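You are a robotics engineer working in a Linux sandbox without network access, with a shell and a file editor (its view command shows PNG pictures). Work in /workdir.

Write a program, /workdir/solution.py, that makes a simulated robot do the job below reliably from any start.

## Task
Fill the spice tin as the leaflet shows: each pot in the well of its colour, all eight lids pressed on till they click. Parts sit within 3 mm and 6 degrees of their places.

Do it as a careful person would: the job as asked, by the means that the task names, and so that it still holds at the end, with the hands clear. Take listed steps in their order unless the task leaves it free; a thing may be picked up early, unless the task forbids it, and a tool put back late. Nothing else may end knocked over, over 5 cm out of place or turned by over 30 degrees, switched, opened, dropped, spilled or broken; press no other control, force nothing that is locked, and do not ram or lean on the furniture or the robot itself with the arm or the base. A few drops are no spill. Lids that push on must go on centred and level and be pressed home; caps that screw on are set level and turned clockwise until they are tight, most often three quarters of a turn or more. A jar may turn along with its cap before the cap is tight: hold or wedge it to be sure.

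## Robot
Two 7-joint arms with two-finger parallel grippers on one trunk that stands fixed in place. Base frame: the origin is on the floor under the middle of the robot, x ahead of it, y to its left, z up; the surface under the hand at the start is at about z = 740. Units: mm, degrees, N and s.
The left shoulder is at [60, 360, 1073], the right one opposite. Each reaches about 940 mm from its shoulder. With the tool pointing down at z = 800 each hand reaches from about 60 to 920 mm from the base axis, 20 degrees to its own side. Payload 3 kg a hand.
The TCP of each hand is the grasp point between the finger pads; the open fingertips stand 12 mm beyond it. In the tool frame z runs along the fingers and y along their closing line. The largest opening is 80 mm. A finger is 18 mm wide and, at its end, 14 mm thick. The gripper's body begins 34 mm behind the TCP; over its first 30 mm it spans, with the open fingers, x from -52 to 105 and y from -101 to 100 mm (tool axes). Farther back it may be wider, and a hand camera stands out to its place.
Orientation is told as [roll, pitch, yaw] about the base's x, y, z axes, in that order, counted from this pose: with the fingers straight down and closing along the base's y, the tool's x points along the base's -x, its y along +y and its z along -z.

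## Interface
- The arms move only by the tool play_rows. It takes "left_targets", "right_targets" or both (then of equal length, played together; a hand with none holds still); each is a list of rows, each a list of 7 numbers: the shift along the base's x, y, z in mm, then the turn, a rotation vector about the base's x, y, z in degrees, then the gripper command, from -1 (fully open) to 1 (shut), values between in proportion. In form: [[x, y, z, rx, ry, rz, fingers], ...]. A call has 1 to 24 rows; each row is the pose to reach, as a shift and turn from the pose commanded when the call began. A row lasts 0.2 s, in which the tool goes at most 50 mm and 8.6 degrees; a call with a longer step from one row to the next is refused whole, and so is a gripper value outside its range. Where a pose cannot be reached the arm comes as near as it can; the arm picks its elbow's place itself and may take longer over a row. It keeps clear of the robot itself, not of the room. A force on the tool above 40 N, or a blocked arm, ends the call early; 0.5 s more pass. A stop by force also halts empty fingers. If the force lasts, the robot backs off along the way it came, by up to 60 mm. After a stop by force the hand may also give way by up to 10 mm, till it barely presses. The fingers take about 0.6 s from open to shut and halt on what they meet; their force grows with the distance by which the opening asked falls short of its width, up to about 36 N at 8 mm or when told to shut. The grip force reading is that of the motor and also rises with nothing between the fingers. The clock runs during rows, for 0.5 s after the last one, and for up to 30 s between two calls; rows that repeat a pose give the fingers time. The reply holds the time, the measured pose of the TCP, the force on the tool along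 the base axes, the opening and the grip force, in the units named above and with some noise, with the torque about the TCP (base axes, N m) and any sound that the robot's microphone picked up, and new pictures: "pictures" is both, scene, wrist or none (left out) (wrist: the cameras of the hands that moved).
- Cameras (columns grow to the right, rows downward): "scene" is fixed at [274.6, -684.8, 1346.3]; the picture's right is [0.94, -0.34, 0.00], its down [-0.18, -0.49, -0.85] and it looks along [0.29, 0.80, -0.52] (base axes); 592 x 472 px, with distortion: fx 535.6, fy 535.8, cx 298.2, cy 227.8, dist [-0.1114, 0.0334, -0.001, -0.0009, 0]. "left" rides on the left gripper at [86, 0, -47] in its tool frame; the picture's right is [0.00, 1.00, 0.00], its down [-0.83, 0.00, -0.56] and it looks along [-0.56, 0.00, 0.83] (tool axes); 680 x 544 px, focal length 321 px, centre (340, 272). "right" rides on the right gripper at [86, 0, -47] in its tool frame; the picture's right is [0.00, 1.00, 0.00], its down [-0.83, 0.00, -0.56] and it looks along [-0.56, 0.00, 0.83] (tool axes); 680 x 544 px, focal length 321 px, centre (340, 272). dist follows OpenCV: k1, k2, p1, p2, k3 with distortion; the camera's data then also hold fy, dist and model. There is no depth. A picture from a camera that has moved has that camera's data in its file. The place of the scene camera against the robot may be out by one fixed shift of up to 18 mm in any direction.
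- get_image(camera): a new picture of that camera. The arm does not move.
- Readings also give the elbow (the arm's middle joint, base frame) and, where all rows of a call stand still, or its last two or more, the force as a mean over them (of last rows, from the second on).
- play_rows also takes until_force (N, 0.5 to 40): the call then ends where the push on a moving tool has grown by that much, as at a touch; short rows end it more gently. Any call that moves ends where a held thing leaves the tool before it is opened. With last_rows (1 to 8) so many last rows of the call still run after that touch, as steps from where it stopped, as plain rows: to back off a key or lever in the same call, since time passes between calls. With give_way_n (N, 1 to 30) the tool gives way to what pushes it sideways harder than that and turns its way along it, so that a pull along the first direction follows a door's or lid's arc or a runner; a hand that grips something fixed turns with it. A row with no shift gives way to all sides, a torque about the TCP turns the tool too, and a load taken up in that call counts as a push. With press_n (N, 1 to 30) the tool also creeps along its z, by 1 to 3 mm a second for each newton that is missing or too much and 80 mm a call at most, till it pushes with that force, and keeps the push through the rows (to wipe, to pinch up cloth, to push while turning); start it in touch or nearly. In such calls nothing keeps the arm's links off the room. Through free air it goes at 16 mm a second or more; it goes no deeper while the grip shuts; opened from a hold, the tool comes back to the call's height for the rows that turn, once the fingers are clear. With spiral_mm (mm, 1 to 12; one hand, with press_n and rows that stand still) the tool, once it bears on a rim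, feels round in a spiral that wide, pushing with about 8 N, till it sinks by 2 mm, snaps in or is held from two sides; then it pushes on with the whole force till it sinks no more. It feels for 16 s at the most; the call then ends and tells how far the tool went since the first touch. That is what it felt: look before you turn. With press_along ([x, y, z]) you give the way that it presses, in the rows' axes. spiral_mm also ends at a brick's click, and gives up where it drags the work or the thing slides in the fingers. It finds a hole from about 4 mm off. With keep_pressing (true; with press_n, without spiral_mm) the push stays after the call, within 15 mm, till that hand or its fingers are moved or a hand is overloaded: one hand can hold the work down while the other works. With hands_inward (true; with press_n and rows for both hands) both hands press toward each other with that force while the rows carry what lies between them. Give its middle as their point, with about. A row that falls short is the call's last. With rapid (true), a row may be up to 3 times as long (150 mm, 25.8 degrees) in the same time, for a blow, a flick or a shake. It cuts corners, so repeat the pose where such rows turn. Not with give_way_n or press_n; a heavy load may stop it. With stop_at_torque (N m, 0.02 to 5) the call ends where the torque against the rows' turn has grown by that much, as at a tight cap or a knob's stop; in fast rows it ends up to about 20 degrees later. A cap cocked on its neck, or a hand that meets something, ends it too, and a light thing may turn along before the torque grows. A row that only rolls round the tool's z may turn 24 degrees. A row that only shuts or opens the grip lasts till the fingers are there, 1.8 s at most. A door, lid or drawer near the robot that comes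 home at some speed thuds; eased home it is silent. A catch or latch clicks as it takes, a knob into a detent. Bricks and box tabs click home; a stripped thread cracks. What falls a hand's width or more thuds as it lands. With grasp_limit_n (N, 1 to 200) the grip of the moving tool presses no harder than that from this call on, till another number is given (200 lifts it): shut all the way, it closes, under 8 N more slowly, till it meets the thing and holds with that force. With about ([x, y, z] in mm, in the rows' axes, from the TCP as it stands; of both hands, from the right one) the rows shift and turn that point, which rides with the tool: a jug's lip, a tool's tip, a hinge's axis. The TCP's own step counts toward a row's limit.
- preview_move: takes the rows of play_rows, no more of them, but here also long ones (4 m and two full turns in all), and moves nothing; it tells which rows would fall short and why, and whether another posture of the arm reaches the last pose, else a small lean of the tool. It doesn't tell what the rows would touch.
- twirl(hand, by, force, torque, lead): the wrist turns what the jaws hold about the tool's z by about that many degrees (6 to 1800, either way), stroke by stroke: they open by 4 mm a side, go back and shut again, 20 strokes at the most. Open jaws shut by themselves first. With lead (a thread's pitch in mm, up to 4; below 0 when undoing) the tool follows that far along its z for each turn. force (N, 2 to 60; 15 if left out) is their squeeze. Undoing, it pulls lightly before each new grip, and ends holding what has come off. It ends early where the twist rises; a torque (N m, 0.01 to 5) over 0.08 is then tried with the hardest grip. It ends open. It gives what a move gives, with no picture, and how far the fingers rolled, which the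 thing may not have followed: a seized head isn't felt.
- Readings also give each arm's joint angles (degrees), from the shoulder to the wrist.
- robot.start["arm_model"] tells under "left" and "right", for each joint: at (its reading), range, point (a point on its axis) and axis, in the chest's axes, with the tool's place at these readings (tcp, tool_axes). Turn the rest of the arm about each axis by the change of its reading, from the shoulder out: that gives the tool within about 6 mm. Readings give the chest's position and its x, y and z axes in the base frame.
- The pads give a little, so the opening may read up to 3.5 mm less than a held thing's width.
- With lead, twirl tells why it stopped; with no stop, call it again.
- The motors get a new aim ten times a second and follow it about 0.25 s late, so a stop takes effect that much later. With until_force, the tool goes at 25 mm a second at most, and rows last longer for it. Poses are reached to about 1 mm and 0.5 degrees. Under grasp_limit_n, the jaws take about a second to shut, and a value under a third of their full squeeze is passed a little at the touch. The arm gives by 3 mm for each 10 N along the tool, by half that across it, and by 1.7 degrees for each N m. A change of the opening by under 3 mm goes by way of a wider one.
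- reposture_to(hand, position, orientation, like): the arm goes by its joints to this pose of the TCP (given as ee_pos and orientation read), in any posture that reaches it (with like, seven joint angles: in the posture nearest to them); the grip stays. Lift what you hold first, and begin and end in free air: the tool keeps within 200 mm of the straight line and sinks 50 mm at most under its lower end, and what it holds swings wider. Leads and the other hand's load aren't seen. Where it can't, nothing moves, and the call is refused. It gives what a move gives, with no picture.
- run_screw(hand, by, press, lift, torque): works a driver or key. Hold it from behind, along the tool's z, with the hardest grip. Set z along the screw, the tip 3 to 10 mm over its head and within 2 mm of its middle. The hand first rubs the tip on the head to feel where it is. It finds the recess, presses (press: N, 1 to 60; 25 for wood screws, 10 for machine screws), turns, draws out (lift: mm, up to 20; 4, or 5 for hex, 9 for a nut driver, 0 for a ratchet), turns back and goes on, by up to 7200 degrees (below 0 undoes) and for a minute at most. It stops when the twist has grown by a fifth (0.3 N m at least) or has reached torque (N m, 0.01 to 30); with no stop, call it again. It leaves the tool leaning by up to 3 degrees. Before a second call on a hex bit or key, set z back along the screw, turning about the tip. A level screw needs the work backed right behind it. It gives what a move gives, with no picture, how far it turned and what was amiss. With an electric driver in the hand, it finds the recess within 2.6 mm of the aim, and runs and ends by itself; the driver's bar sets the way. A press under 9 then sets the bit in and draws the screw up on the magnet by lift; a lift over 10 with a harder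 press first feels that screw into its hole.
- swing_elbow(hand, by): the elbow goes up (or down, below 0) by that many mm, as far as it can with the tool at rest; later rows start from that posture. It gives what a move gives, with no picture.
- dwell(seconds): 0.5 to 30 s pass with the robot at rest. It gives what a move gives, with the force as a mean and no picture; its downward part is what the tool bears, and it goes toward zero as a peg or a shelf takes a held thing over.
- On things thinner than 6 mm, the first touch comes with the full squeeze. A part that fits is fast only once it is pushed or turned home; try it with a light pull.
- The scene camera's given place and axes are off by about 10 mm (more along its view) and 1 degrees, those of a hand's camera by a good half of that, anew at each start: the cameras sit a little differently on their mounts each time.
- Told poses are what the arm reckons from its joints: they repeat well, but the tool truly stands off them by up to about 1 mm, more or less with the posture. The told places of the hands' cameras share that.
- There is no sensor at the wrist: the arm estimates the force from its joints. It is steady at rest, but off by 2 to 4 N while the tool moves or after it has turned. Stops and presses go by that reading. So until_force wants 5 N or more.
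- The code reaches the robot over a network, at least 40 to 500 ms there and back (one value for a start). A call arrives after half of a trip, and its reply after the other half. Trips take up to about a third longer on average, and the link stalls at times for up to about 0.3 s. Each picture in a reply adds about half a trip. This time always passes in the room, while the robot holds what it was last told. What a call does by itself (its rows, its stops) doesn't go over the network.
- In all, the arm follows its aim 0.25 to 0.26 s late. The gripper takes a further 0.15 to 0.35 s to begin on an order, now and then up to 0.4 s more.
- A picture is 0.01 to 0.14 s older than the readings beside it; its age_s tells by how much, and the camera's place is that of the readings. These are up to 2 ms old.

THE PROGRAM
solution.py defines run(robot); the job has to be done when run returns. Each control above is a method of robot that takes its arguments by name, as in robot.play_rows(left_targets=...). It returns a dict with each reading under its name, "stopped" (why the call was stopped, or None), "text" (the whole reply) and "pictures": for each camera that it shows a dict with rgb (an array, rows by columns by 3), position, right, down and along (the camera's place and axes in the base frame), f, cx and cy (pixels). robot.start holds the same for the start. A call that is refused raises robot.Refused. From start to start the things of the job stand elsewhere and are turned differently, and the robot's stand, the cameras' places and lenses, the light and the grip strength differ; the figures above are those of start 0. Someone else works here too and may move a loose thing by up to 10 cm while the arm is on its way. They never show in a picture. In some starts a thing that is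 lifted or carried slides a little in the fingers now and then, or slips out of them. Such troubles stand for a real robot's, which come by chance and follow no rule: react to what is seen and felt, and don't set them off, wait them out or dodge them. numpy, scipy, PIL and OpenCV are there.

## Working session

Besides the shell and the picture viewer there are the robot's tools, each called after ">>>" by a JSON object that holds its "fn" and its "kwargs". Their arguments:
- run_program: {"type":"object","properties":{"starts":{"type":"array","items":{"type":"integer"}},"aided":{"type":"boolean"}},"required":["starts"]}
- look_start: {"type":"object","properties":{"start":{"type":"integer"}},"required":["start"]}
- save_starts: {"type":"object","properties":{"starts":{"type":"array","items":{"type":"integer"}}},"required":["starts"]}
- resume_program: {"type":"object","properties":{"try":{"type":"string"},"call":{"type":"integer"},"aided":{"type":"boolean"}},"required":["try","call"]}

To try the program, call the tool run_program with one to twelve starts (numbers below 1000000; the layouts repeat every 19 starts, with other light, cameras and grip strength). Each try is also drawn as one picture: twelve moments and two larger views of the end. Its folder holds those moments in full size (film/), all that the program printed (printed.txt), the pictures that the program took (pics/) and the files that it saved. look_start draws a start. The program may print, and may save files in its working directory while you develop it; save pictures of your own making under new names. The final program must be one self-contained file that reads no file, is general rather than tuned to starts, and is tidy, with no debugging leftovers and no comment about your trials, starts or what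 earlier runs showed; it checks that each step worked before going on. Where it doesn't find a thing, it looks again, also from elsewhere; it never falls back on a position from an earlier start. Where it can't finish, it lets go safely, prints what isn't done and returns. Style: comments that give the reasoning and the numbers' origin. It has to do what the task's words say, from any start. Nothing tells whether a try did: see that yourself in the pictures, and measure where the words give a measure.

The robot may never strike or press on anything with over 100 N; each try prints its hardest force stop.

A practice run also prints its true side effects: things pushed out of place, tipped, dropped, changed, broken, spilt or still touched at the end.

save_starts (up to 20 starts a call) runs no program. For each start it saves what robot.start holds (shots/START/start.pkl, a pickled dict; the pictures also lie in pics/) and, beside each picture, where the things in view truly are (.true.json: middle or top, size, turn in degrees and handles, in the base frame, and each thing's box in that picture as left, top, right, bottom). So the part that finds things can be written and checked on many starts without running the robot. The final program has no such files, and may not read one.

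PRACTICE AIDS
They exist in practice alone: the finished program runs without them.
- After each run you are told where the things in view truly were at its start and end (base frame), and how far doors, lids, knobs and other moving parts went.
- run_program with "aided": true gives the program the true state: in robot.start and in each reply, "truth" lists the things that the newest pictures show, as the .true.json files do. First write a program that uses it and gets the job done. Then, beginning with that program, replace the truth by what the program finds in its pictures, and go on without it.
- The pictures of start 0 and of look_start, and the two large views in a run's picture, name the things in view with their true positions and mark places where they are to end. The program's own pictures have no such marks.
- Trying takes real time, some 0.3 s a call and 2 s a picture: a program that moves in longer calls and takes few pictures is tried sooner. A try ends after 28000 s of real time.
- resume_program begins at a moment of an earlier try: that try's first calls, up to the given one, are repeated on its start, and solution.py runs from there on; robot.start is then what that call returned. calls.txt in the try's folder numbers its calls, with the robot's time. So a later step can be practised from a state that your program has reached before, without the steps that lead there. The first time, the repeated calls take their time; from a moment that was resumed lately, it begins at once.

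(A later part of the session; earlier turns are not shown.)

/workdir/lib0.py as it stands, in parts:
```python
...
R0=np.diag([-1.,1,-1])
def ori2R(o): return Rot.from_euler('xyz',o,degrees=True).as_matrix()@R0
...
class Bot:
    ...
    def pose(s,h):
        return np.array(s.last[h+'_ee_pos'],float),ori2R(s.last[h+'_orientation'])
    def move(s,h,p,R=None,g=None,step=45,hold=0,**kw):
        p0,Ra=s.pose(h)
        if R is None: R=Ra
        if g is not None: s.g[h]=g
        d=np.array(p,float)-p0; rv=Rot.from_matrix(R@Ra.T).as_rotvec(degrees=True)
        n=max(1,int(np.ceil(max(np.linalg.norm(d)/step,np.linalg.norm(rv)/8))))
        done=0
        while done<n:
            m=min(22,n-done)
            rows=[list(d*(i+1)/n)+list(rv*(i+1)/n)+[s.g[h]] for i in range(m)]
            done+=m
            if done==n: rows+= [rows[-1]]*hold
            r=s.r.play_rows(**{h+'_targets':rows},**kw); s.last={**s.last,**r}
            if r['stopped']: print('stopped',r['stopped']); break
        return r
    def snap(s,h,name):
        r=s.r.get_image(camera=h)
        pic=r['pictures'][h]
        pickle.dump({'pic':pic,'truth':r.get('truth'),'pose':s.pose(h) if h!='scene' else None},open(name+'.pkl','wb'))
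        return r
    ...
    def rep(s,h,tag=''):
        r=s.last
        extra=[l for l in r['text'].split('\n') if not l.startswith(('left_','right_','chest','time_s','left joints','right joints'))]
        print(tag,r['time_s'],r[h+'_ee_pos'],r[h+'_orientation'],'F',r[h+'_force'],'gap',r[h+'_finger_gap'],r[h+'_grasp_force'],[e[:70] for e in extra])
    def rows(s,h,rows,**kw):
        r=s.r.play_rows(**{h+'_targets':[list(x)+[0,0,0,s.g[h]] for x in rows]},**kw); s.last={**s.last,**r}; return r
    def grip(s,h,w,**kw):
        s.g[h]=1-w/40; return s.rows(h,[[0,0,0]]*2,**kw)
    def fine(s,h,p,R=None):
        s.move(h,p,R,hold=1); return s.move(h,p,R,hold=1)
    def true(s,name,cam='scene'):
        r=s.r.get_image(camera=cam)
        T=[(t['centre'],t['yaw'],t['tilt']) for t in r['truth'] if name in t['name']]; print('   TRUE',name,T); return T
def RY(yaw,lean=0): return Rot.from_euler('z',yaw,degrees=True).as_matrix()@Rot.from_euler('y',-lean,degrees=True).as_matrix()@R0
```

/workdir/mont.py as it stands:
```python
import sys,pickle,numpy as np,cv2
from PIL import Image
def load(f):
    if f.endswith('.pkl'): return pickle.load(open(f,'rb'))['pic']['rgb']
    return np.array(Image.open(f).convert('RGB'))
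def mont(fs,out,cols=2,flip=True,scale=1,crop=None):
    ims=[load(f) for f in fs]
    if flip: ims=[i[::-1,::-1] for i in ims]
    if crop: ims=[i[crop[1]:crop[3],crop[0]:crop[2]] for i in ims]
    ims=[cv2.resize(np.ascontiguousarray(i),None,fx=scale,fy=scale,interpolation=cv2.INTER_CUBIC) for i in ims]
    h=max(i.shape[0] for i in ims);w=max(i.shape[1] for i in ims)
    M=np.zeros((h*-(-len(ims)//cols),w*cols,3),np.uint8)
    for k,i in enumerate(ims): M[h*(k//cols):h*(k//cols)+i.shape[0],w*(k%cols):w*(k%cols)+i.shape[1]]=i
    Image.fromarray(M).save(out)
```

```bash
cd /workdir; cat runs/005_start14/printed.txt | sed 's/\.0\([],]\)/\1/g' | cut -c1-260
```

```text
salt grip 10.9 [539.2, 651.4, 781.4] [0, 0, 0] F [1.4, 0, -1.3] gap 48.6 23.0 []
   TRUE salt [([539, 650, 867], 38, 0)]
hover 17.8 [687.8, 180, 815.3] [0, 0, 0] F [1, -1.1, -2.6] gap 48.6 23.1 []
   TRUE salt [([688, 181, 793], 38, 0)]
stopped stopped in row 8 (left hand): the force on the tool changed by as much as was asked; the commanded pose now lies on the row's line, as far along as the tool got
set 20.2 [687.3, 180.5, 804.5] [0, 0, 0] F [-0.6, -0.8, 0.7] gap 48.6 23.2 ['stopped in row 8 (left hand): the force on the tool changed by as much']
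   TRUE salt [([687, 181, 782], 38, 0)]
open 21.8 [687.3, 180.5, 804.5] [0, 0, 0] F [-1.2, -0.5, 1.6] gap 52.7 0.0 []
   TRUE  pot [([685, 181, 775], 42, 0), ([537, 32, 771], -149, 0), ([438, 493, 759], -137, 0), ([612, 331, 771], -71, 0), ([544, -295, 759], 25, 0), ([426, 378, 759], -96, 0), ([422, 111, 759], -3, 0)]
must grip 30.1 [612.5, 331, 798.3] [-0.1, -14.8, 30] F [1.4, 0.5, 2.2] gap 48.3 23.1 []
   TRUE must [([612, 332, 863], -71, 0)]
hover 35.3 [741, 212.8, 820.1] [-0.1, -15.5, 29.7] F [-0.7, 0.3, -0.1] gap 48.3 23.0 []
   TRUE must [([741, 213, 793], -71, 1)]
stopped stopped in row 13 (left hand): the force on the tool changed by as much as was asked; the commanded pose now lies on the row's line, as far along as the tool got
set 38.9 [742, 211.5, 802.3] [0.2, -14.9, 30.2] F [0.8, 0.5, 0.1] gap 48.3 22.4 ['stopped in row 13 (left hand): the force on the tool changed by as muc']
   TRUE must [([742, 212, 775], -70, 0)]
open 40.5 [741.5, 211.7, 802.3] [0.2, -14.9, 30.2] F [0.1, -0.9, 0.6] gap 53.2 0.1 []
   TRUE  pot [([685, 181, 775], 42, 0), ([537, 32, 771], -149, 0), ([438, 493, 759], -137, 0), ([741, 212, 775], -70, 0), ([544, -295, 759], 25, 0), ([426, 378, 759], -96, 0), ([422, 111, 759], -3, 0)]
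turm grip 50.3 [441.2, 491.5, 780.5] [-0.4, -0.2, -30.3] F [0.5, -0.3, 1] gap 48.6 22.8 []
   TRUE turm [([438, 494, 869], -136, 0)]
hover 57.3 [743.6, 147.4, 814.9] [0.1, 0.4, -29.8] F [-2.5, 0.6, 3.2] gap 48.6 22.3 []
   TRUE turm [([741, 150, 793], -136, 1)]
stopped stopped in row 3 (left hand): the force on the tool changed by as much as was asked; the commanded pose now lies on the row's line, as far along as the tool got
set 58.7 [743.3, 146.3, 813.4] [-0.1, 0.5, -30] F [0.5, 0.3, -1] gap 48.6 22.3 ['stopped in row 3 (left hand): the force on the tool changed by as much']
   TRUE turm [([740, 148, 792], -136, 1)]
open 60.3 [744.3, 146.7, 814.4] [-0.1, 0.4, -30] F [-0.7, 0.4, 0] gap 52.7 0.1 []
   TRUE  pot [([691, 182, 775], 43, 0), ([537, 32, 771], -149, 0), ([747, 151, 775], -136, 0), ([745, 215, 775], -69, 0), ([544, -295, 759], 25, 0), ([426, 378, 759], -96, 0), ([422, 111, 759], -3, 0)]
dal grip 70.3 [426.1, 378.2, 781] [-0.1, -0.1, -30] F [0, -0.1, 0.1] gap 48.6 22.7 []
   TRUE dal [([426, 379, 868], -96, 0)]
hover 77.7 [630.1, 213.5, 814.9] [-0.1, 0, -30] F [0.2, 0.1, -1.1] gap 48.6 23.0 []
   TRUE dal [([630, 214, 793], -96, 0)]
stopped stopped in row 10 (left hand): the force on the tool changed by as much as was asked; the commanded pose now lies on the row's line, as far along as the tool got
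set 80.4 [631.4, 212.8, 804.5] [0, -0.6, -30] F [-0.7, -0.7, 1] gap 48.6 23.0 ['stopped in row 10 (left hand): the force on the tool changed by as muc']
   TRUE dal [([632, 213, 782], -96, 0)]
open 82.4 [629.9, 213.2, 803.2] [0, 0, -30] F [-0.6, -0.7, 1] gap 52.4 0.0 []
   TRUE  pot [([689, 182, 775], 43, 0), ([537, 32, 771], -149, 0), ([745, 151, 775], -136, 0), ([743, 215, 775], -69, 0), ([544, -295, 759], 25, 0), ([634, 212, 775], -95, 0), ([422, 111, 759], -3, 0)]
cumin grip 91.4 [422.2, 111.1, 780.6] [0, 0, -90.3] F [-1.7, -1, 1.4] gap 48.6 22.8 []
   TRUE cumin [([422, 112, 868], -3, 0)]
hover 97.4 [685.4, 244.7, 814.4] [0.3, -0.4, -89.7] F [-2.7, 0.7, 2] gap 48.6 22.8 []
   TRUE cumin [([686, 245, 793], -3, 0)]
stopped stopped in row 12 (left hand): the force on the tool changed by as much as was asked; the commanded pose now lies on the row's line, as far along as the tool got
set 100.9 [686.6, 244.7, 796.6] [0.1, 0.1, -90.1] F [1.2, 0.3, 0.1] gap 48.6 22.7 ['stopped in row 12 (left hand): the force on the tool changed by as muc']
   TRUE cumin [([687, 245, 775], -3, 0)]
open 102.7 [685.6, 243.7, 796.4] [0.1, 0.1, -90.1] F [0.3, -2.4, -0.2] gap 52.4 0.1 []
   TRUE  pot [([689, 182, 775], 43, 0), ([537, 32, 771], -149, 0), ([745, 151, 775], -136, 0), ([744, 214, 775], -70, 0), ([544, -295, 759], 25, 0), ([634, 212, 775], -95, 0), ([687, 245, 775], -3, 0)]
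lid grip 113.7 [424.6, 582.6, 761.4] [-0.2, -0.1, -0.3] F [2.3, -1.1, -3.2] gap 15.7 22.4 []
hover 120.4 [687.4, 179.9, 822.2] [0, -0.1, 0.3] F [3.1, -0.2, -2.7] gap 15.7 23.2 []
   TRUE pot lid [([687, 180, 813], -45, 0), ([459, 268, 758], -72, 14), ([508, 151, 764], 114, 0), ([505, 359, 764], -41, 0), ([419, 15, 752], -70, 0)]
stopped stopped in row 15 (left hand): the force on the tool changed by as much as was asked; the commanded pose now lies on the row's line, as far along as the tool got
set 124.2 [688.7, 180.7, 809.3] [-0.4, 0.1, 0.4] F [0.5, -0.2, 1.2] gap 15.7 23.1 ['heard: snap', 'stopped in row 15 (left hand): the force on the tool changed by as muc']
   TRUE pot lid [([688, 181, 800], -44, 0), ([459, 268, 758], -72, 14), ([508, 151, 764], 114, 0), ([505, 359, 764], -41, 0), ([419, 15, 752], -70, 0)]
open 125.8 [687.2, 180.5, 809.4] [-0.4, 0.1, -0.1] F [0, -0.2, -0.4] gap 29.7 0.0 []
   TRUE pot lid [([688, 182, 800], -44, 0), ([459, 268, 758], -72, 14), ([508, 151, 764], 114, 0), ([505, 359, 764], -41, 0), ([419, 15, 752], -70, 0)]
lid grip 133.9 [504.8, 359.4, 775.8] [0.1, -15.3, 30.2] F [0.6, -1.1, -0.6] gap 15.4 22.6 []
hover 139.9 [740.9, 212.2, 824.8] [0, -14.6, 30.1] F [-0.6, -0.8, -1.7] gap 15.4 22.6 []
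   TRUE pot lid [([688, 182, 800], -44, 0), ([459, 268, 758], -72, 14), ([508, 151, 764], 114, 0), ([741, 213, 813], -41, 1), ([419, 15, 752], -70, 0)]
stopped stopped in row 16 (left hand): the force on the tool changed by as much as was asked; the commanded pose now lies on the row's line, as far along as the tool got
set 143.9 [742.5, 213.4, 811.8] [-0.5, -15.3, 30.4] F [1.6, 2.2, 1.5] gap 15.4 23.2 ['heard: snap', 'stopped in row 16 (left hand): the force on the tool changed by as muc']
   TRUE pot lid [([688, 182, 800], -44, 0), ([459, 268, 758], -72, 14), ([508, 151, 764], 114, 0), ([743, 214, 800], -42, 1), ([419, 15, 752], -70, 0)]
open 145.4 [740.7, 212.1, 811.2] [0, -15.1, 30.2] F [0.4, 1.2, 0.1] gap 29.4 0.0 []
   TRUE pot lid [([688, 182, 800], -44, 0), ([459, 268, 758], -72, 14), ([508, 151, 764], 114, 0), ([743, 215, 800], -42, 0), ([419, 15, 752], -70, 0)]
lid grip 153.5 [508.9, 150.8, 773.8] [-0.3, -0.2, -0.3] F [-0.4, 0.1, 1.6] gap 15.9 22.6 []
hover 158.9 [740.3, 151.7, 822.4] [0, 0, 0.1] F [-0.3, -0.8, 0.1] gap 15.9 22.4 []
   TRUE pot lid [([688, 182, 800], -44, 0), ([459, 268, 758], -72, 14), ([740, 152, 813], 114, 1), ([743, 215, 800], -42, 0), ([419, 15, 752], -70, 0)]
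stopped stopped in row 12 (left hand): the force on the tool changed by as much as was asked; the commanded pose now lies on the row's line, as far along as the tool got
set 162.1 [742, 151, 814.6] [0.2, -0.2, 0.2] F [-1.4, -0.4, 2] gap 15.9 22.6 ['stopped in row 12 (left hand): the force on the tool changed by as muc']
   TRUE pot lid [([688, 182, 800], -44, 0), ([459, 268, 758], -72, 14), ([742, 151, 805], 114, 3), ([743, 215, 800], -42, 0), ([419, 15, 752], -70, 0)]
open 163.7 [741.5, 151, 814.5] [-0.2, 0.1, 0.2] F [-0.4, 0.4, -0.1] gap 29.7 0.0 []
   TRUE pot lid [([688, 182, 800], -44, 0), ([459, 268, 758], -72, 14), ([741, 151, 803], 113, 9), ([743, 215, 800], -42, 0), ([419, 15, 752], -70, 0)]
lid grip 172.4 [419.1, 15.5, 761.5] [0.2, -0.1, 0] F [-0.6, 1, -0.9] gap 15.9 22.8 []
hover 178.3 [633.2, 212, 821.9] [0.1, -0.1, 0.2] F [0.5, 0.6, 0.7] gap 15.9 22.9 []
   TRUE pot lid [([688, 182, 800], -44, 0), ([459, 268, 758], -72, 14), ([741, 151, 803], 113, 9), ([743, 215, 800], -42, 0), ([633, 212, 812], -70, 0)]
stopped stopped in row 15 (left hand): the force on the tool changed by as much as was asked; the commanded pose now lies on the row's line, as far along as the tool got
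set 182.1 [633.5, 212.6, 809.4] [-0.2, -0.3, 0.2] F [-1.7, -0.1, 0.1] gap 15.9 23.1 ['heard: snap', 'stopped in row 15 (left hand): the force on the tool changed by as muc']
   TRUE pot lid [([688, 182, 800], -44, 0), ([459, 268, 758], -72, 14), ([741, 151, 803], 113, 9), ([743, 215, 800], -42, 0), ([633, 213, 800], -70, 0)]
open 183.6 [633.1, 212.8, 809.2] [0.1, 0.1, -0.3] F [0.3, -0.2, -0.4] gap 29.7 0.1 []
   TRUE pot lid [([688, 182, 800], -44, 0), ([459, 268, 758], -72, 14), ([741, 151, 803], 113, 9), ([743, 215, 800], -42, 0), ([633, 213, 800], -71, 0)]
lid grip 191.7 [457, 267.5, 769.5] [0.2, -0.1, -0.2] F [-0.4, -0.2, -0.4] gap 15.7 23.3 []
stopped stopped in row 3 (left hand): the held thing left the tool; the commanded pose is now the measured one
stopped stopped in row 2 (left hand): the force on the tool passed its limit at 47 N (the readings are from after the stop); the commanded pose is now the measured one
hover 197.2 [688, 244.4, 840.6] [-0.2, 0.1, 0.2] F [-0.4, 0.5, 1.1] gap 5.7 0.0 ['stops so far: 1, the hardest at 47 N', 'stopped in row 2 (left hand): the force on the tool passed its limit a']
   TRUE pot lid [([737, 167, 800], -52, 0), ([436, 220, 752], -68, 0), ([783, 131, 803], 106, 9), ([795, 193, 800], -49, 0), ([685, 205, 800], -80, 0)]
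stopped stopped in row 6 (left hand): the force on the tool changed by as much as was asked; the commanded pose now lies on the row's line, as far along as the tool got
set 199.2 [688.1, 245, 840.4] [-0.2, 0, 0.2] F [1.3, 0.6, 0.8] gap 0.0 0.0 ['stops so far: 1, the hardest at 47 N', 'stopped in row 6 (left hand): the force on the tool changed by as much']
   TRUE pot lid [([737, 167, 800], -52, 0), ([436, 220, 752], -68, 0), ([783, 131, 803], 106, 9), ([796, 193, 800], -49, 0), ([685, 205, 800], -80, 0)]
open 201.0 [686.6, 244.6, 840.3] [-0.2, 0, 0.2] F [-0.3, 1, 1.8] gap 30.0 0.1 ['stops so far: 1, the hardest at 47 N']
   TRUE pot lid [([737, 167, 800], -52, 0), ([436, 220, 752], -68, 0), ([783, 131, 803], 106, 9), ([795, 193, 800], -49, 0), ([685, 205, 800], -80, 0)]
plate grip 209.5 [715.9, 532.8, 771.2] [0.1, -0.3, 45.1] F [2.9, 1.6, 2.7] gap 20.8 23.0 ['stops so far: 1, the hardest at 47 N']
   TRUE plate [([712, 534, 859], -3, 0)]
hover 216.3 [685.4, 180.5, 851.8] [-0.2, 0, -42] F [-0.9, 0.8, 0.8] gap 20.8 23.2 ['stops so far: 1, the hardest at 47 N']
   TRUE plate [([685, 181, 843], -90, 0)]
stopped stopped in row 8 (left hand): the force on the tool changed by as much as was asked; the commanded pose now lies on the row's line, as far along as the tool got
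set 218.8 [686.2, 180.1, 847.2] [-0.1, 0, -42] F [0.6, 0.5, 0.7] gap 20.8 23.2 ['stops so far: 1, the hardest at 47 N', 'stopped in row 8 (left hand): the force on the tool changed by as much']
   TRUE plate [([686, 181, 839], -90, 0)]
   TRUE plate [([687, 182, 838], -90, 0)]
stopped stopped in row 20 (left hand): the force on the tool changed by as much as was asked; the commanded pose now lies on the row's line, as far along as the tool got
purple down 232.9 [710.5, 34.4, 783] [-0.2, -0.2, 69.2] F [-1.7, -0.7, 1.3] gap 55.9 0.1 ['stops so far: 1, the hardest at 47 N', 'stopped in row 20 (left hand): the force on the tool changed by as muc']
grip 234.9 [710.2, 34.3, 783.2] [0, 0.2, 69.2] F [-0.2, 0.6, 3.1] gap 0.0 17.6 ['stops so far: 1, the hardest at 47 N']
   TRUE purple [([694, 31, 759], 14, 0)]
   TRUE purple [([694, 31, 759], 14, 0)]
   TRUE tin [([737, 167, 790], -96, 0)]
```

```bash
cd /workdir; sed -i "s/print('stopped',r\['stopped'\]); break/print('stopped',r['stopped'][:75]); break/; s/\[e\[:70\] for e in extra\]/[e[:70] for e in extra if not e.startswith('stop')]/" lib0.py
cp lib0.py solution.py; cat >> solution.py <<'E'
def run(robot):
    b=Bot(robot);h='left'
    T={t['name']:t for t in robot.start['truth']}
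    c=np.array(T['round spice tin']['centre'][:2])+[.4,.2]
    b.move('right',[330,-400,1050])
    if c[0]>750:
        # purple, turned grip
        p=np.array([829.4+18,78.2]);R=RY(62)
        b.move(h,[*p,920],R,g=1-64/40);b.fine(h,[*p,850],R);b.rep(h);b.snap(h,'p0')
        R=RY(62,-0)
        b.move(h,[700,300,920],R0)
        # press and drag the steel one
        tilt=Rot.from_rotvec(np.radians(30)*np.array([-np.sin(np.radians(38)),-np.cos(np.radians(38)),0])).as_matrix()
        R=tilt@RY(-130)
        tip=np.array([917.5,322,763]);p=tip-R[:,2]*12
        b.move(h,p+[-30,20,110],R,g=1);b.fine(h,p+[0,0,40],R);b.rep(h,'over steel');b.snap(h,'s0')
        b.move(h,p+[0,0,-3],R,step=3,until_force=6);b.rep(h,'touch');b.snap(h,'s1');b.true('steel',h);b.true('tin',h)
        b.rows(h,[[-3*i,6*i,0] for i in range(1,17)],press_n=4,press_along=[0,0,-1]);b.rep(h,'drag');b.true('steel',h);b.snap(h,'s2')
        b.move(h,b.pose(h)[0]+[-20,0,100]);b.true('steel',h)
        return
    p=np.array([729.4+18,-21.8]);R=RY(-118)
    b.move(h,[*p,920],R,g=1-66/40);b.fine(h,[*p,850],R);b.move(h,[*p,769],R,step=4,until_force=8);b.rep(h,'purple down');b.snap(h,'purpledown')
    b.grip(h,0);b.rep(h,'grip');b.true('purple',h);b.snap(h,'purplegrip')
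    b.move(h,[*p,870],R,step=20);b.true('purple',h);b.snap(h,'purpleheld');b.true('tin',h)
    b.move(h,[*p,768],R,step=5,until_force=8);b.rep(h,'back');b.grip(h,30);b.move(h,[*p,900],R);b.true('purple',h)
    # steel, plain
    p=np.array([638.3-12,300.3]);R=RY(-1)
    b.move(h,[*p,900],R,g=1-30/40);b.fine(h,[*p,850],R);b.move(h,[*p,766],R,step=4,until_force=8);b.rep(h,'steel down')
    b.move(h,[*p,900],R);R=RY(40);b.move(h,[*p,900],R,g=1-50/40);b.fine(h,[*p,850],R);b.move(h,[*p,766],R,step=4,until_force=8);b.rep(h,'steel down')
    b.grip(h,0);b.rep(h,'grip');b.true('steel',h)
    b.move(h,[*p,870],R,step=20);b.true('steel',h);b.snap(h,'steelheld')
    b.move(h,[*p,765],R,step=5,until_force=8);b.rep(h,'back');b.grip(h,30);b.move(h,[*p,900],R);b.true('steel',h)
    # tilted pot, upright hand
    ax=np.array([-np.sin(np.radians(25)),0,np.cos(np.radians(25))]);q=np.array([470,461,767.])+ax*11
    R=RY(0,12);p=q-R[:,2]*6
    b.move(h,[*p[:2],900],R,g=1-66/40);b.fine(h,p+[0,0,60],R);b.snap(h,'tiltpot');b.move(h,p,R,step=4,until_force=8);b.rep(h,'dal down');print(b.last['left_joint angles'])
    b.grip(h,0);b.rep(h,'grip');b.true('dal',h);b.move(h,p+[0,0,60],R,step=15);b.true('dal',h)
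    b.move(h,[380,460,830],RY(0,-13),hold=2);b.true('dal',h)
    b.move(h,[380,460,770],step=4,until_force=8);b.rep(h);b.grip(h,64);b.move(h,[380,460,900]);b.true('dal',h)
    b.move(h,[330,400,1050],R0)
    h='right'
    b.move(h,[650,-200,950],R0,hold=1,g=-.5)
    P=b.true('big',h)
    if not P: b.move(h,[720,-200,860],RY(-30),hold=1);P=b.true('big',h)
    p=np.array(P[0][0][:2])+[1,-1];R=RY(30)
    b.fine(h,[*p,850],R);b.snap(h,'bigpre');b.move(h,[*p,792],R,step=4,until_force=8);b.grip(h,0);b.rep(h,'grip')
    b.move(h,[*p,900],R,step=15,hold=2);b.rep(h,'up');b.true('big',h);b.snap(h,'bigheld')
    c=c+[.8,-1.1]
    b.move(h,[*c,900],R,step=25);b.fine(h,[*c,876],R);b.rep(h,'hover');b.snap(h,'bighover');print(b.last['right_joint angles'])
    for i in range(14):
        b.rows(h,[[0,0,-2]]*3);b.rep(h,'press')
    b.grip(h,50);b.move(h,[*(c-20),950],R);b.true('big',h);b.snap(h,'bigon')
E
```

```text
(no output)
```

>>> {"fn": "run_program", "kwargs": {"starts": [10,1], "aided": true}}

```text
start 10: the program ran to its end; ended at 36 s after 19 calls; force stops 0; side effects: none; picture: runs/006_start10/film.png
truly, at the start (base frame, mm): round spice tin middle [785.0, 230.0, 790.0], turned -90.0 degrees; salt pot middle [645.0, 516.0, 771.0], turned -135.0 degrees; chilli pot middle [548.0, -36.0, 759.0], turned -166.0 degrees; turmeric pot middle [527.0, 416.0, 759.0], turned -76.0 degrees; mustard pot middle [524.0, 257.0, 759.0], turned 56.0 degrees; curry leaf pot middle [740.0, -247.0, 759.0], turned 71.0 degrees; dal pot middle [574.0, 709.0, 759.0], turned 177.0 degrees; cumin pot middle [668.0, -98.0, 771.0], turned -159.0 degrees; small steel measure middle [915.0, 276.0, 757.0], turned 87.0 degrees; purple measure middle [829.0,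 78.0, 759.0], turned 0.0 degrees; notched inner plate middle [805.0, 625.0, 762.0], turned -5.0 degrees; pot lid middle [540.0, 525.0, 752.0], turned -25.0 degrees; pot lid middle [614.0, 368.0, 764.0], turned -143.0 degrees; pot lid middle [628.0, 213.0, 764.0], turned 158.0 degrees; pot lid middle [541.0, 40.0, 752.0], turned 89.0 degrees; pot lid middle [536.0, 151.0, 752.0], turned 95.0 degrees
truly, at the end (base frame, mm): round spice tin middle [785.0, 230.0, 790.0], turned -90.0 degrees; salt pot middle [645.0, 516.0, 771.0], turned -135.0 degrees; chilli pot middle [548.0, -36.0, 759.0], turned -166.0 degrees; turmeric pot middle [527.0, 416.0, 759.0], turned -76.0 degrees; mustard pot middle [524.0, 257.0, 759.0], turned 56.0 degrees; curry leaf pot middle [740.0, -247.0, 759.0], turned 71.0 degrees; dal pot middle [574.0, 709.0, 759.0], turned 177.0 degrees; cumin pot middle [668.0, -98.0, 771.0], turned -159.0 degrees; small steel measure middle [912.0, 280.0, 757.0], turned 83.0 degrees; purple measure middle [829.0, 78.0, 759.0], turned 0.0 degrees; notched inner plate middle [805.0, 625.0, 762.0], turned -5.0 degrees; pot lid middle [540.0, 525.0, 752.0], turned -25.0 degrees; pot lid middle [614.0, 368.0, 764.0], turned -143.0 degrees; pot lid middle [628.0, 213.0, 764.0], turned 158.0 degrees; pot lid middle [541.0, 40.0, 752.0], turned 89.0 degrees; pot lid middle [536.0, 151.0, 752.0], turned 95.0 degrees
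 9.4 [823.0, 103.2, 921.1] [0.0, 0.1, 57.2] F [2.8, -2.1, -1.3] gap 64.1 0.0 ['left hand out of reach, approached as far as the arm can: row 1 (row 1']
over steel 20.3 [913.4, 325.6, 812.7] [29.9, 0.8, -129.8] F [-0.7, 1.2, -0.2] gap 0.0 26.1 []
stopped stopped in row 15 (left hand): the force on the tool changed by as much as 
touch 25.3 [913.4, 326.5, 776.7] [30.1, 1.0, -129.7] F [1.3, -0.4, 1.3] gap 0.0 25.7 []
   TRUE steel [([915.0, 276.0, 758.0], 87.0, 1)]
   TRUE tin [([785.0, 230.0, 790.0], -90.0, 0)]
drag 31.5 [865.3, 419.7, 768.8] [30.3, 0.9, -129.8] F [0.7, -5.3, 3.7] gap 0.0 26.0 []
   TRUE steel [([912.0, 280.0, 757.0], 83.0, 0)]
   TRUE steel [([912.0, 280.0, 757.0], 83.0, 0)]

start 1: the program crashed; ended at 93 s after 55 calls; force stops 0; side effects: none; picture: runs/006_start1/film.png
truly, at the start (base frame, mm): round spice tin middle [685.0, 130.0, 790.0], turned -90.0 degrees; salt pot middle [484.0, 597.0, 759.0], turned -44.0 degrees; chilli pot middle [517.0, -104.0, 771.0], turned -90.0 degrees; turmeric pot middle [537.0, 265.0, 771.0], turned 21.0 degrees; mustard pot middle [431.0, 259.0, 759.0], turned 90.0 degrees; curry leaf pot middle [435.0, -107.0, 759.0], turned -73.0 degrees; dal pot middle [470.0, 461.0, 767.0], turned -147.0 degrees; cumin pot middle [593.0, -35.0, 771.0], turned -90.0 degrees; small steel measure middle [638.0, 300.0, 757.0], turned 179.0 degrees; purple measure middle [729.0, -22.0, 759.0], turned 0.0 degrees; notched inner plate middle [666.0, 437.0, 762.0], turned 95.0 degrees; pot lid middle [460.0, 350.0, 758.0], turned -172.0 degrees; pot lid middle [418.0, 87.0, 752.0], turned -33.0 degrees; pot lid middle [517.0, 130.0, 764.0], turned -90.0 degrees; pot lid middle [508.0, 0.0, 764.0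], turned 99.0 degrees; pot lid middle [418.0, -20.0, 752.0], turned 15.0 degrees
truly, at the end (base frame, mm): round spice tin middle [685.0, 130.0, 790.0], turned -90.0 degrees; salt pot middle [484.0, 597.0, 759.0], turned -44.0 degrees; chilli pot middle [517.0, -104.0, 771.0], turned -90.0 degrees; turmeric pot middle [537.0, 265.0, 771.0], turned 21.0 degrees; mustard pot middle [431.0, 259.0, 759.0], turned 90.0 degrees; curry leaf pot middle [435.0, -107.0, 759.0], turned -73.0 degrees; dal pot middle [379.0, 460.0, 759.0], turned -149.0 degrees; cumin pot middle [593.0, -35.0, 771.0], turned -90.0 degrees; small steel measure middle [638.0, 300.0, 757.0], turned 179.0 degrees; purple measure middle [729.0, -22.0, 759.0], turned 0.0 degrees; notched inner plate middle [666.0, 437.0, 762.0], turned 95.0 degrees; pot lid middle [460.0, 350.0, 758.0], turned -172.0 degrees; pot lid middle [418.0, 87.0, 752.0], turned -33.0 degrees; pot lid middle [517.0, 130.0, 764.0], turned -90.0 degrees; pot lid middle [508.0, 0.0, 764.0], turned 99.0 degrees; pot lid middle [418.0, -20.0, 752.0], turned 15.0 degrees
stopped stopped in row 17 (left hand): the force on the tool changed by as much as 
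purple down 13.4 [747.6, -22.1, 792.8] [-0.1, 0.1, -117.9] F [1.2, 0.3, -1.0] gap 65.9 0.0 []
grip 15.8 [747.3, -22.5, 793.2] [-0.1, 0.1, -117.9] F [0.1, 0.6, -0.6] gap 0.0 25.0 []
   TRUE purple [([729.0, -22.0, 759.0], 0.0, 0)]
   TRUE purple [([729.0, -22.0, 759.0], 0.0, 0)]
   TRUE tin [([685.0, 130.0, 790.0], -90.0, 0)]
stopped stopped in row 18 (left hand): the force on the tool changed by as much as 
back 24.1 [747.0, -21.5, 793.2] [0.0, 0.1, -117.9] F [-0.4, -1.0, 2.3] gap 0.0 24.7 []
   TRUE purple [([729.0, -22.0, 759.0], 0.0, 0)]
stopped stopped in row 17 (left hand): the force on the tool changed by as much as 
steel down 38.1 [626.6, 300.0, 793.7] [0.0, -0.5, -1.4] F [0.4, 0.6, -0.8] gap 30.1 0.1 []
stopped stopped in row 17 (left hand): the force on the tool changed by as much as 
steel down 48.2 [626.9, 300.0, 792.8] [-0.5, 0.0, 39.7] F [-0.9, 0.5, -0.2] gap 49.9 0.1 []
grip 50.2 [626.5, 300.3, 793.2] [-0.2, 0.2, 39.7] F [0.0, 0.5, -0.3] gap 0.0 25.0 []
   TRUE steel [([638.0, 300.0, 757.0], 179.0, 0)]
   TRUE steel [([638.0, 300.0, 757.0], 179.0, 0)]
stopped stopped in row 18 (left hand): the force on the tool changed by as much as 
back 57.8 [626.7, 299.8, 793.0] [-0.4, -0.2, 40.0] F [1.5, -1.4, 1.4] gap 0.0 24.8 []
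   TRUE steel [([638.0, 300.0, 757.0], 179.0, 0)]
dal down 70.1 [463.6, 459.8, 783.2] [0.0, -12.1, 0.0] F [1.0, -0.1, 0.3] gap 65.9 0.0 []
[-17.4, 20.4, 14.2, 149.7, 68.4, -4.3, -73.3]
grip 72.3 [463.4, 460.3, 782.7] [0.1, -11.8, -0.3] F [0.3, 1.7, -1.6] gap 48.6 32.0 []
   TRUE dal [([470.0, 460.0, 767.0], -147.0, 25)]
   TRUE dal [([470.0, 461.0, 827.0], -147.0, 25)]
   TRUE dal [([379.0, 460.0, 813.0], -149.0, 0)]
stopped stopped in row 15 (left hand): the force on the tool changed by as much as 
 81.2 [380.0, 459.9, 776.1] [0.3, 13.1, 0.3] F [-0.3, 2.0, 0.7] gap 48.6 32.1 []
   TRUE dal [([379.0, 460.0, 759.0], -149.0, 0)]
   TRUE big []
   TRUE big []
Traceback (most recent call last):
  File "solution.py", line 95, in run
    p=np.array(P[0][0][:2])+[1,-1];R=RY(30)
               ~^^^
IndexError: list index out of range
```

```bash
cd /workdir; head -32 runs/007_start1/printed.txt | sed 's/\.0\([],]\)/\1/g' | cut -c1-200
```

```text
head: cannot open 'runs/007_start1/printed.txt' for reading: No such file or directory
```

```bash
cd /workdir; python3 -c "
import pickle,numpy as np,cv2
def onz(s,u,v,z):
    c=pickle.load(open(f'shots/{s}/start.pkl','rb'))['pictures']['scene']
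    K=np.array([[c['f'],0,c['cx']],[0,c['fy'],c['cy']],[0,0,1]]);x,y=cv2.undistortPoints(np.array([[[u,v]]],float),K,c['dist'])[0,0]
    o,d=np.array(c['position']),np.array(c['right'])*x+np.array(c['down'])*y+np.array(c['along']); return (o+d*(z-o[2])/d[2]).round()
print(1,onz(1,135,455,0),onz(1,124,167,740),onz(1,375,136,740))
print(2,onz(2,800-592,410,0),onz(2,730-592,207,740),onz(2,828-592,450,740))
print(12,onz(12,1240-1184,425,0),onz(12,1230-1184,226,740))
print(8,onz(8,730-592,1325-944,0),onz(8,733-592,1112-944,740))
print(10,onz(10,100,440,0),onz(10,82,208,740))
"
cp lib0.py solution.py; cat >> solution.py <<'E'
def run(robot):
    b=Bot(robot)
    def save(name,r,h):
        pickle.dump({'pic':r['pictures'][h],'truth':r.get('truth'),'pose':b.pose(h),'gap':b.last[h+'_finger_gap'],'hand':h},open(name+'.pkl','wb'))
    def snap(name,h): save(name,robot.get_image(camera=h),h)
    for w in (10,45,80):
        rows=[[0,0,0,0,0,0,1-w/40]]*3
        r=robot.play_rows(left_targets=rows,right_targets=rows);b.last=r
        for h in('left','right'): snap(f'f{h[0]}{w}',h)
    for h,s,ys in(('right',-1,(-400,-200,0)),('left',1,(560,360,160))):
        if h=='right': b.move('left',[330,400,1050])
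        k=0
        for x,z,pitch,yy in((600,1000,20,ys),(690,1000,0,ys[::-1])):
            for y in yy:
                b.move(h,[x,y,z],ori2R([0,pitch,0]),hold=2);b.rep(h);snap(f's{h[0]}{k}',h);k+=1
        if h=='right': b.move(h,[330,-400,1050],R0)
    c=[t['centre'] for t in robot.start['truth'] if t['name']=='round spice tin'][0]
    k=0
    for ori,d in (([0,0,0],250),([0,0,70],250),([0,0,-70],250),([0,-15,0],230),([0,8,-30],330)):
        R=ori2R(ori); p=np.array(c)-[30,0,0]-R@np.array([-.5635,0,.8261])*d-R@np.array([86,0,-47.])
        b.move(h,p,R,hold=3);b.rep(h);snap(f't{k}',h);k+=1
E
```

```text
1 [ 87. 337.   0.] [230. 762. 740.] [1091.  721.  740.]
2 [389. 520.   0.] [225. 599. 740.] [ 211. -589.  740.]
12 [205. 911.   0.] [223. 581. 740.]
8 [179. 445.   0.] [316. 529. 740.]
10 [254. 779.   0.] [295. 747. 740.]
```

```bash
cd /workdir; python3 -c "
from mont import *
mont(['shots/8/pics/000_left.png','shots/2/pics/000_left.png','shots/12/pics/000_scene.png','shots/2/pics/000_scene.png'],'/tmp/b.png',2,flip=False)
"
```

```text
(no output)
```

View /tmp/b.png

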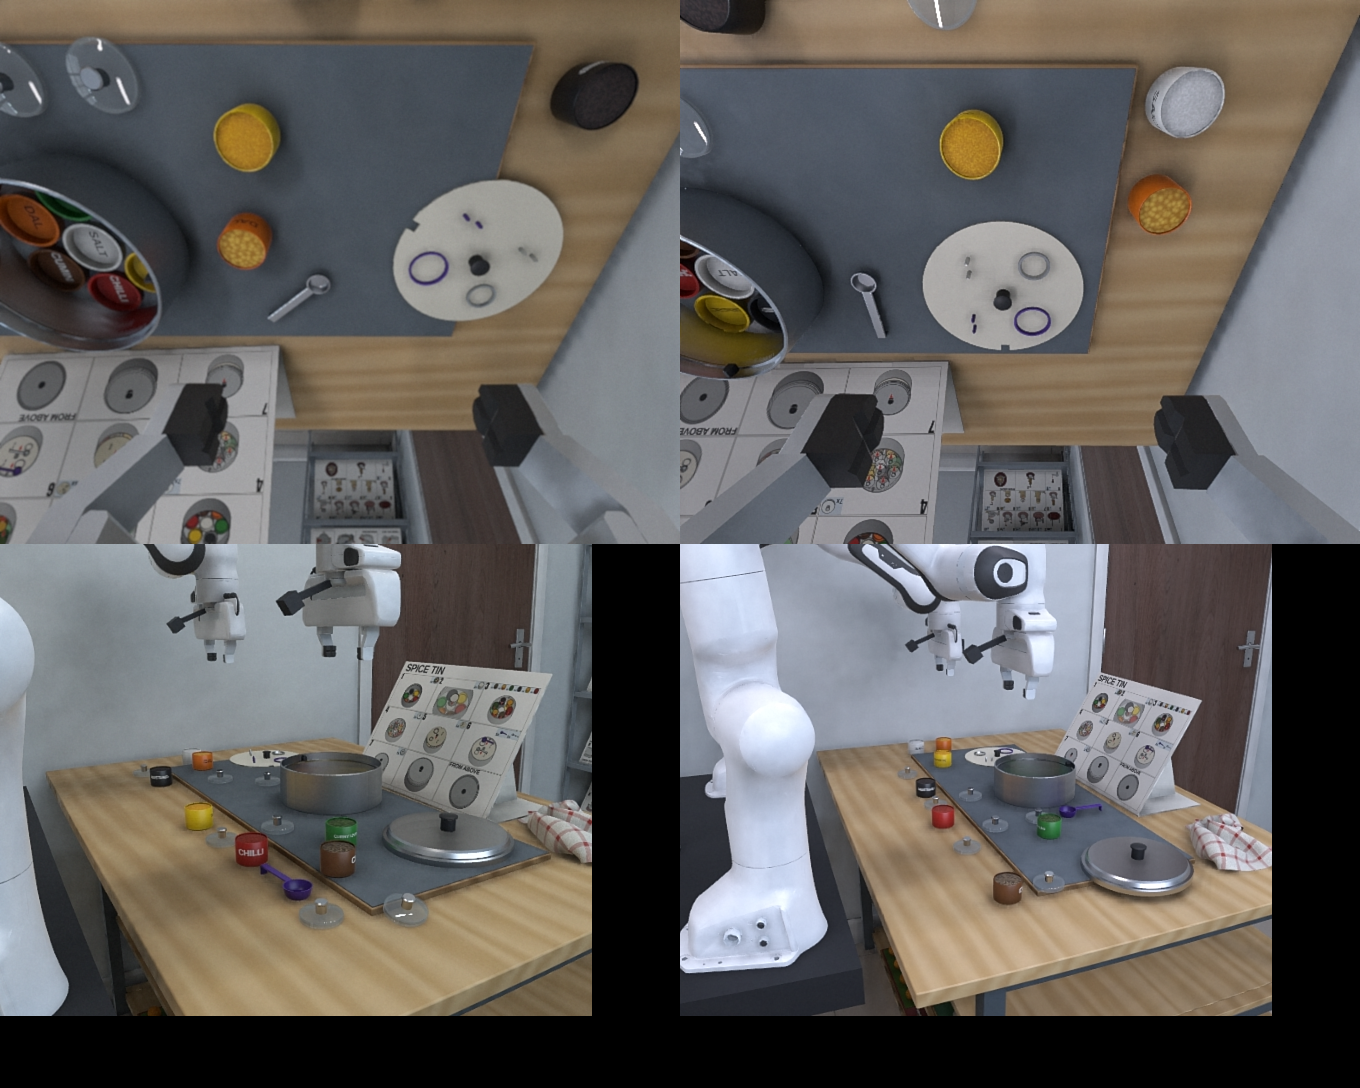

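```bash
cd /workdir; python3 - <<'E'
s=open('solution.py').read()
s=s.replace("    c=[t['centre'] for t in robot.start['truth'] if t['name']=='round spice tin'][0]\n","")
s=s.replace("    for h,s,ys in(('right',-1,(-400,-200,0)),('left',1,(560,360,160))):","    c=[t['centre'] for t in robot.start['truth'] if t['name']=='round spice tin'][0]\n    for h,s,ys in(('right',-1,np.linspace(c[1]-400,0,3)),('left',1,np.linspace(c[1]+360,max(c[1]-30,60),3))):")
s=s.replace("        k=0\n        for x,z","        k=0\n        b.move(h,[500,s*300,1120],ori2R([0,10,0]),hold=2);snap('h'+h[0],h)\n        for x,z")
s=s.replace("[330,400,1050]","[330,360,1050]")
open('solution.py','w').write(s)
E
```

```text
(no output)
```

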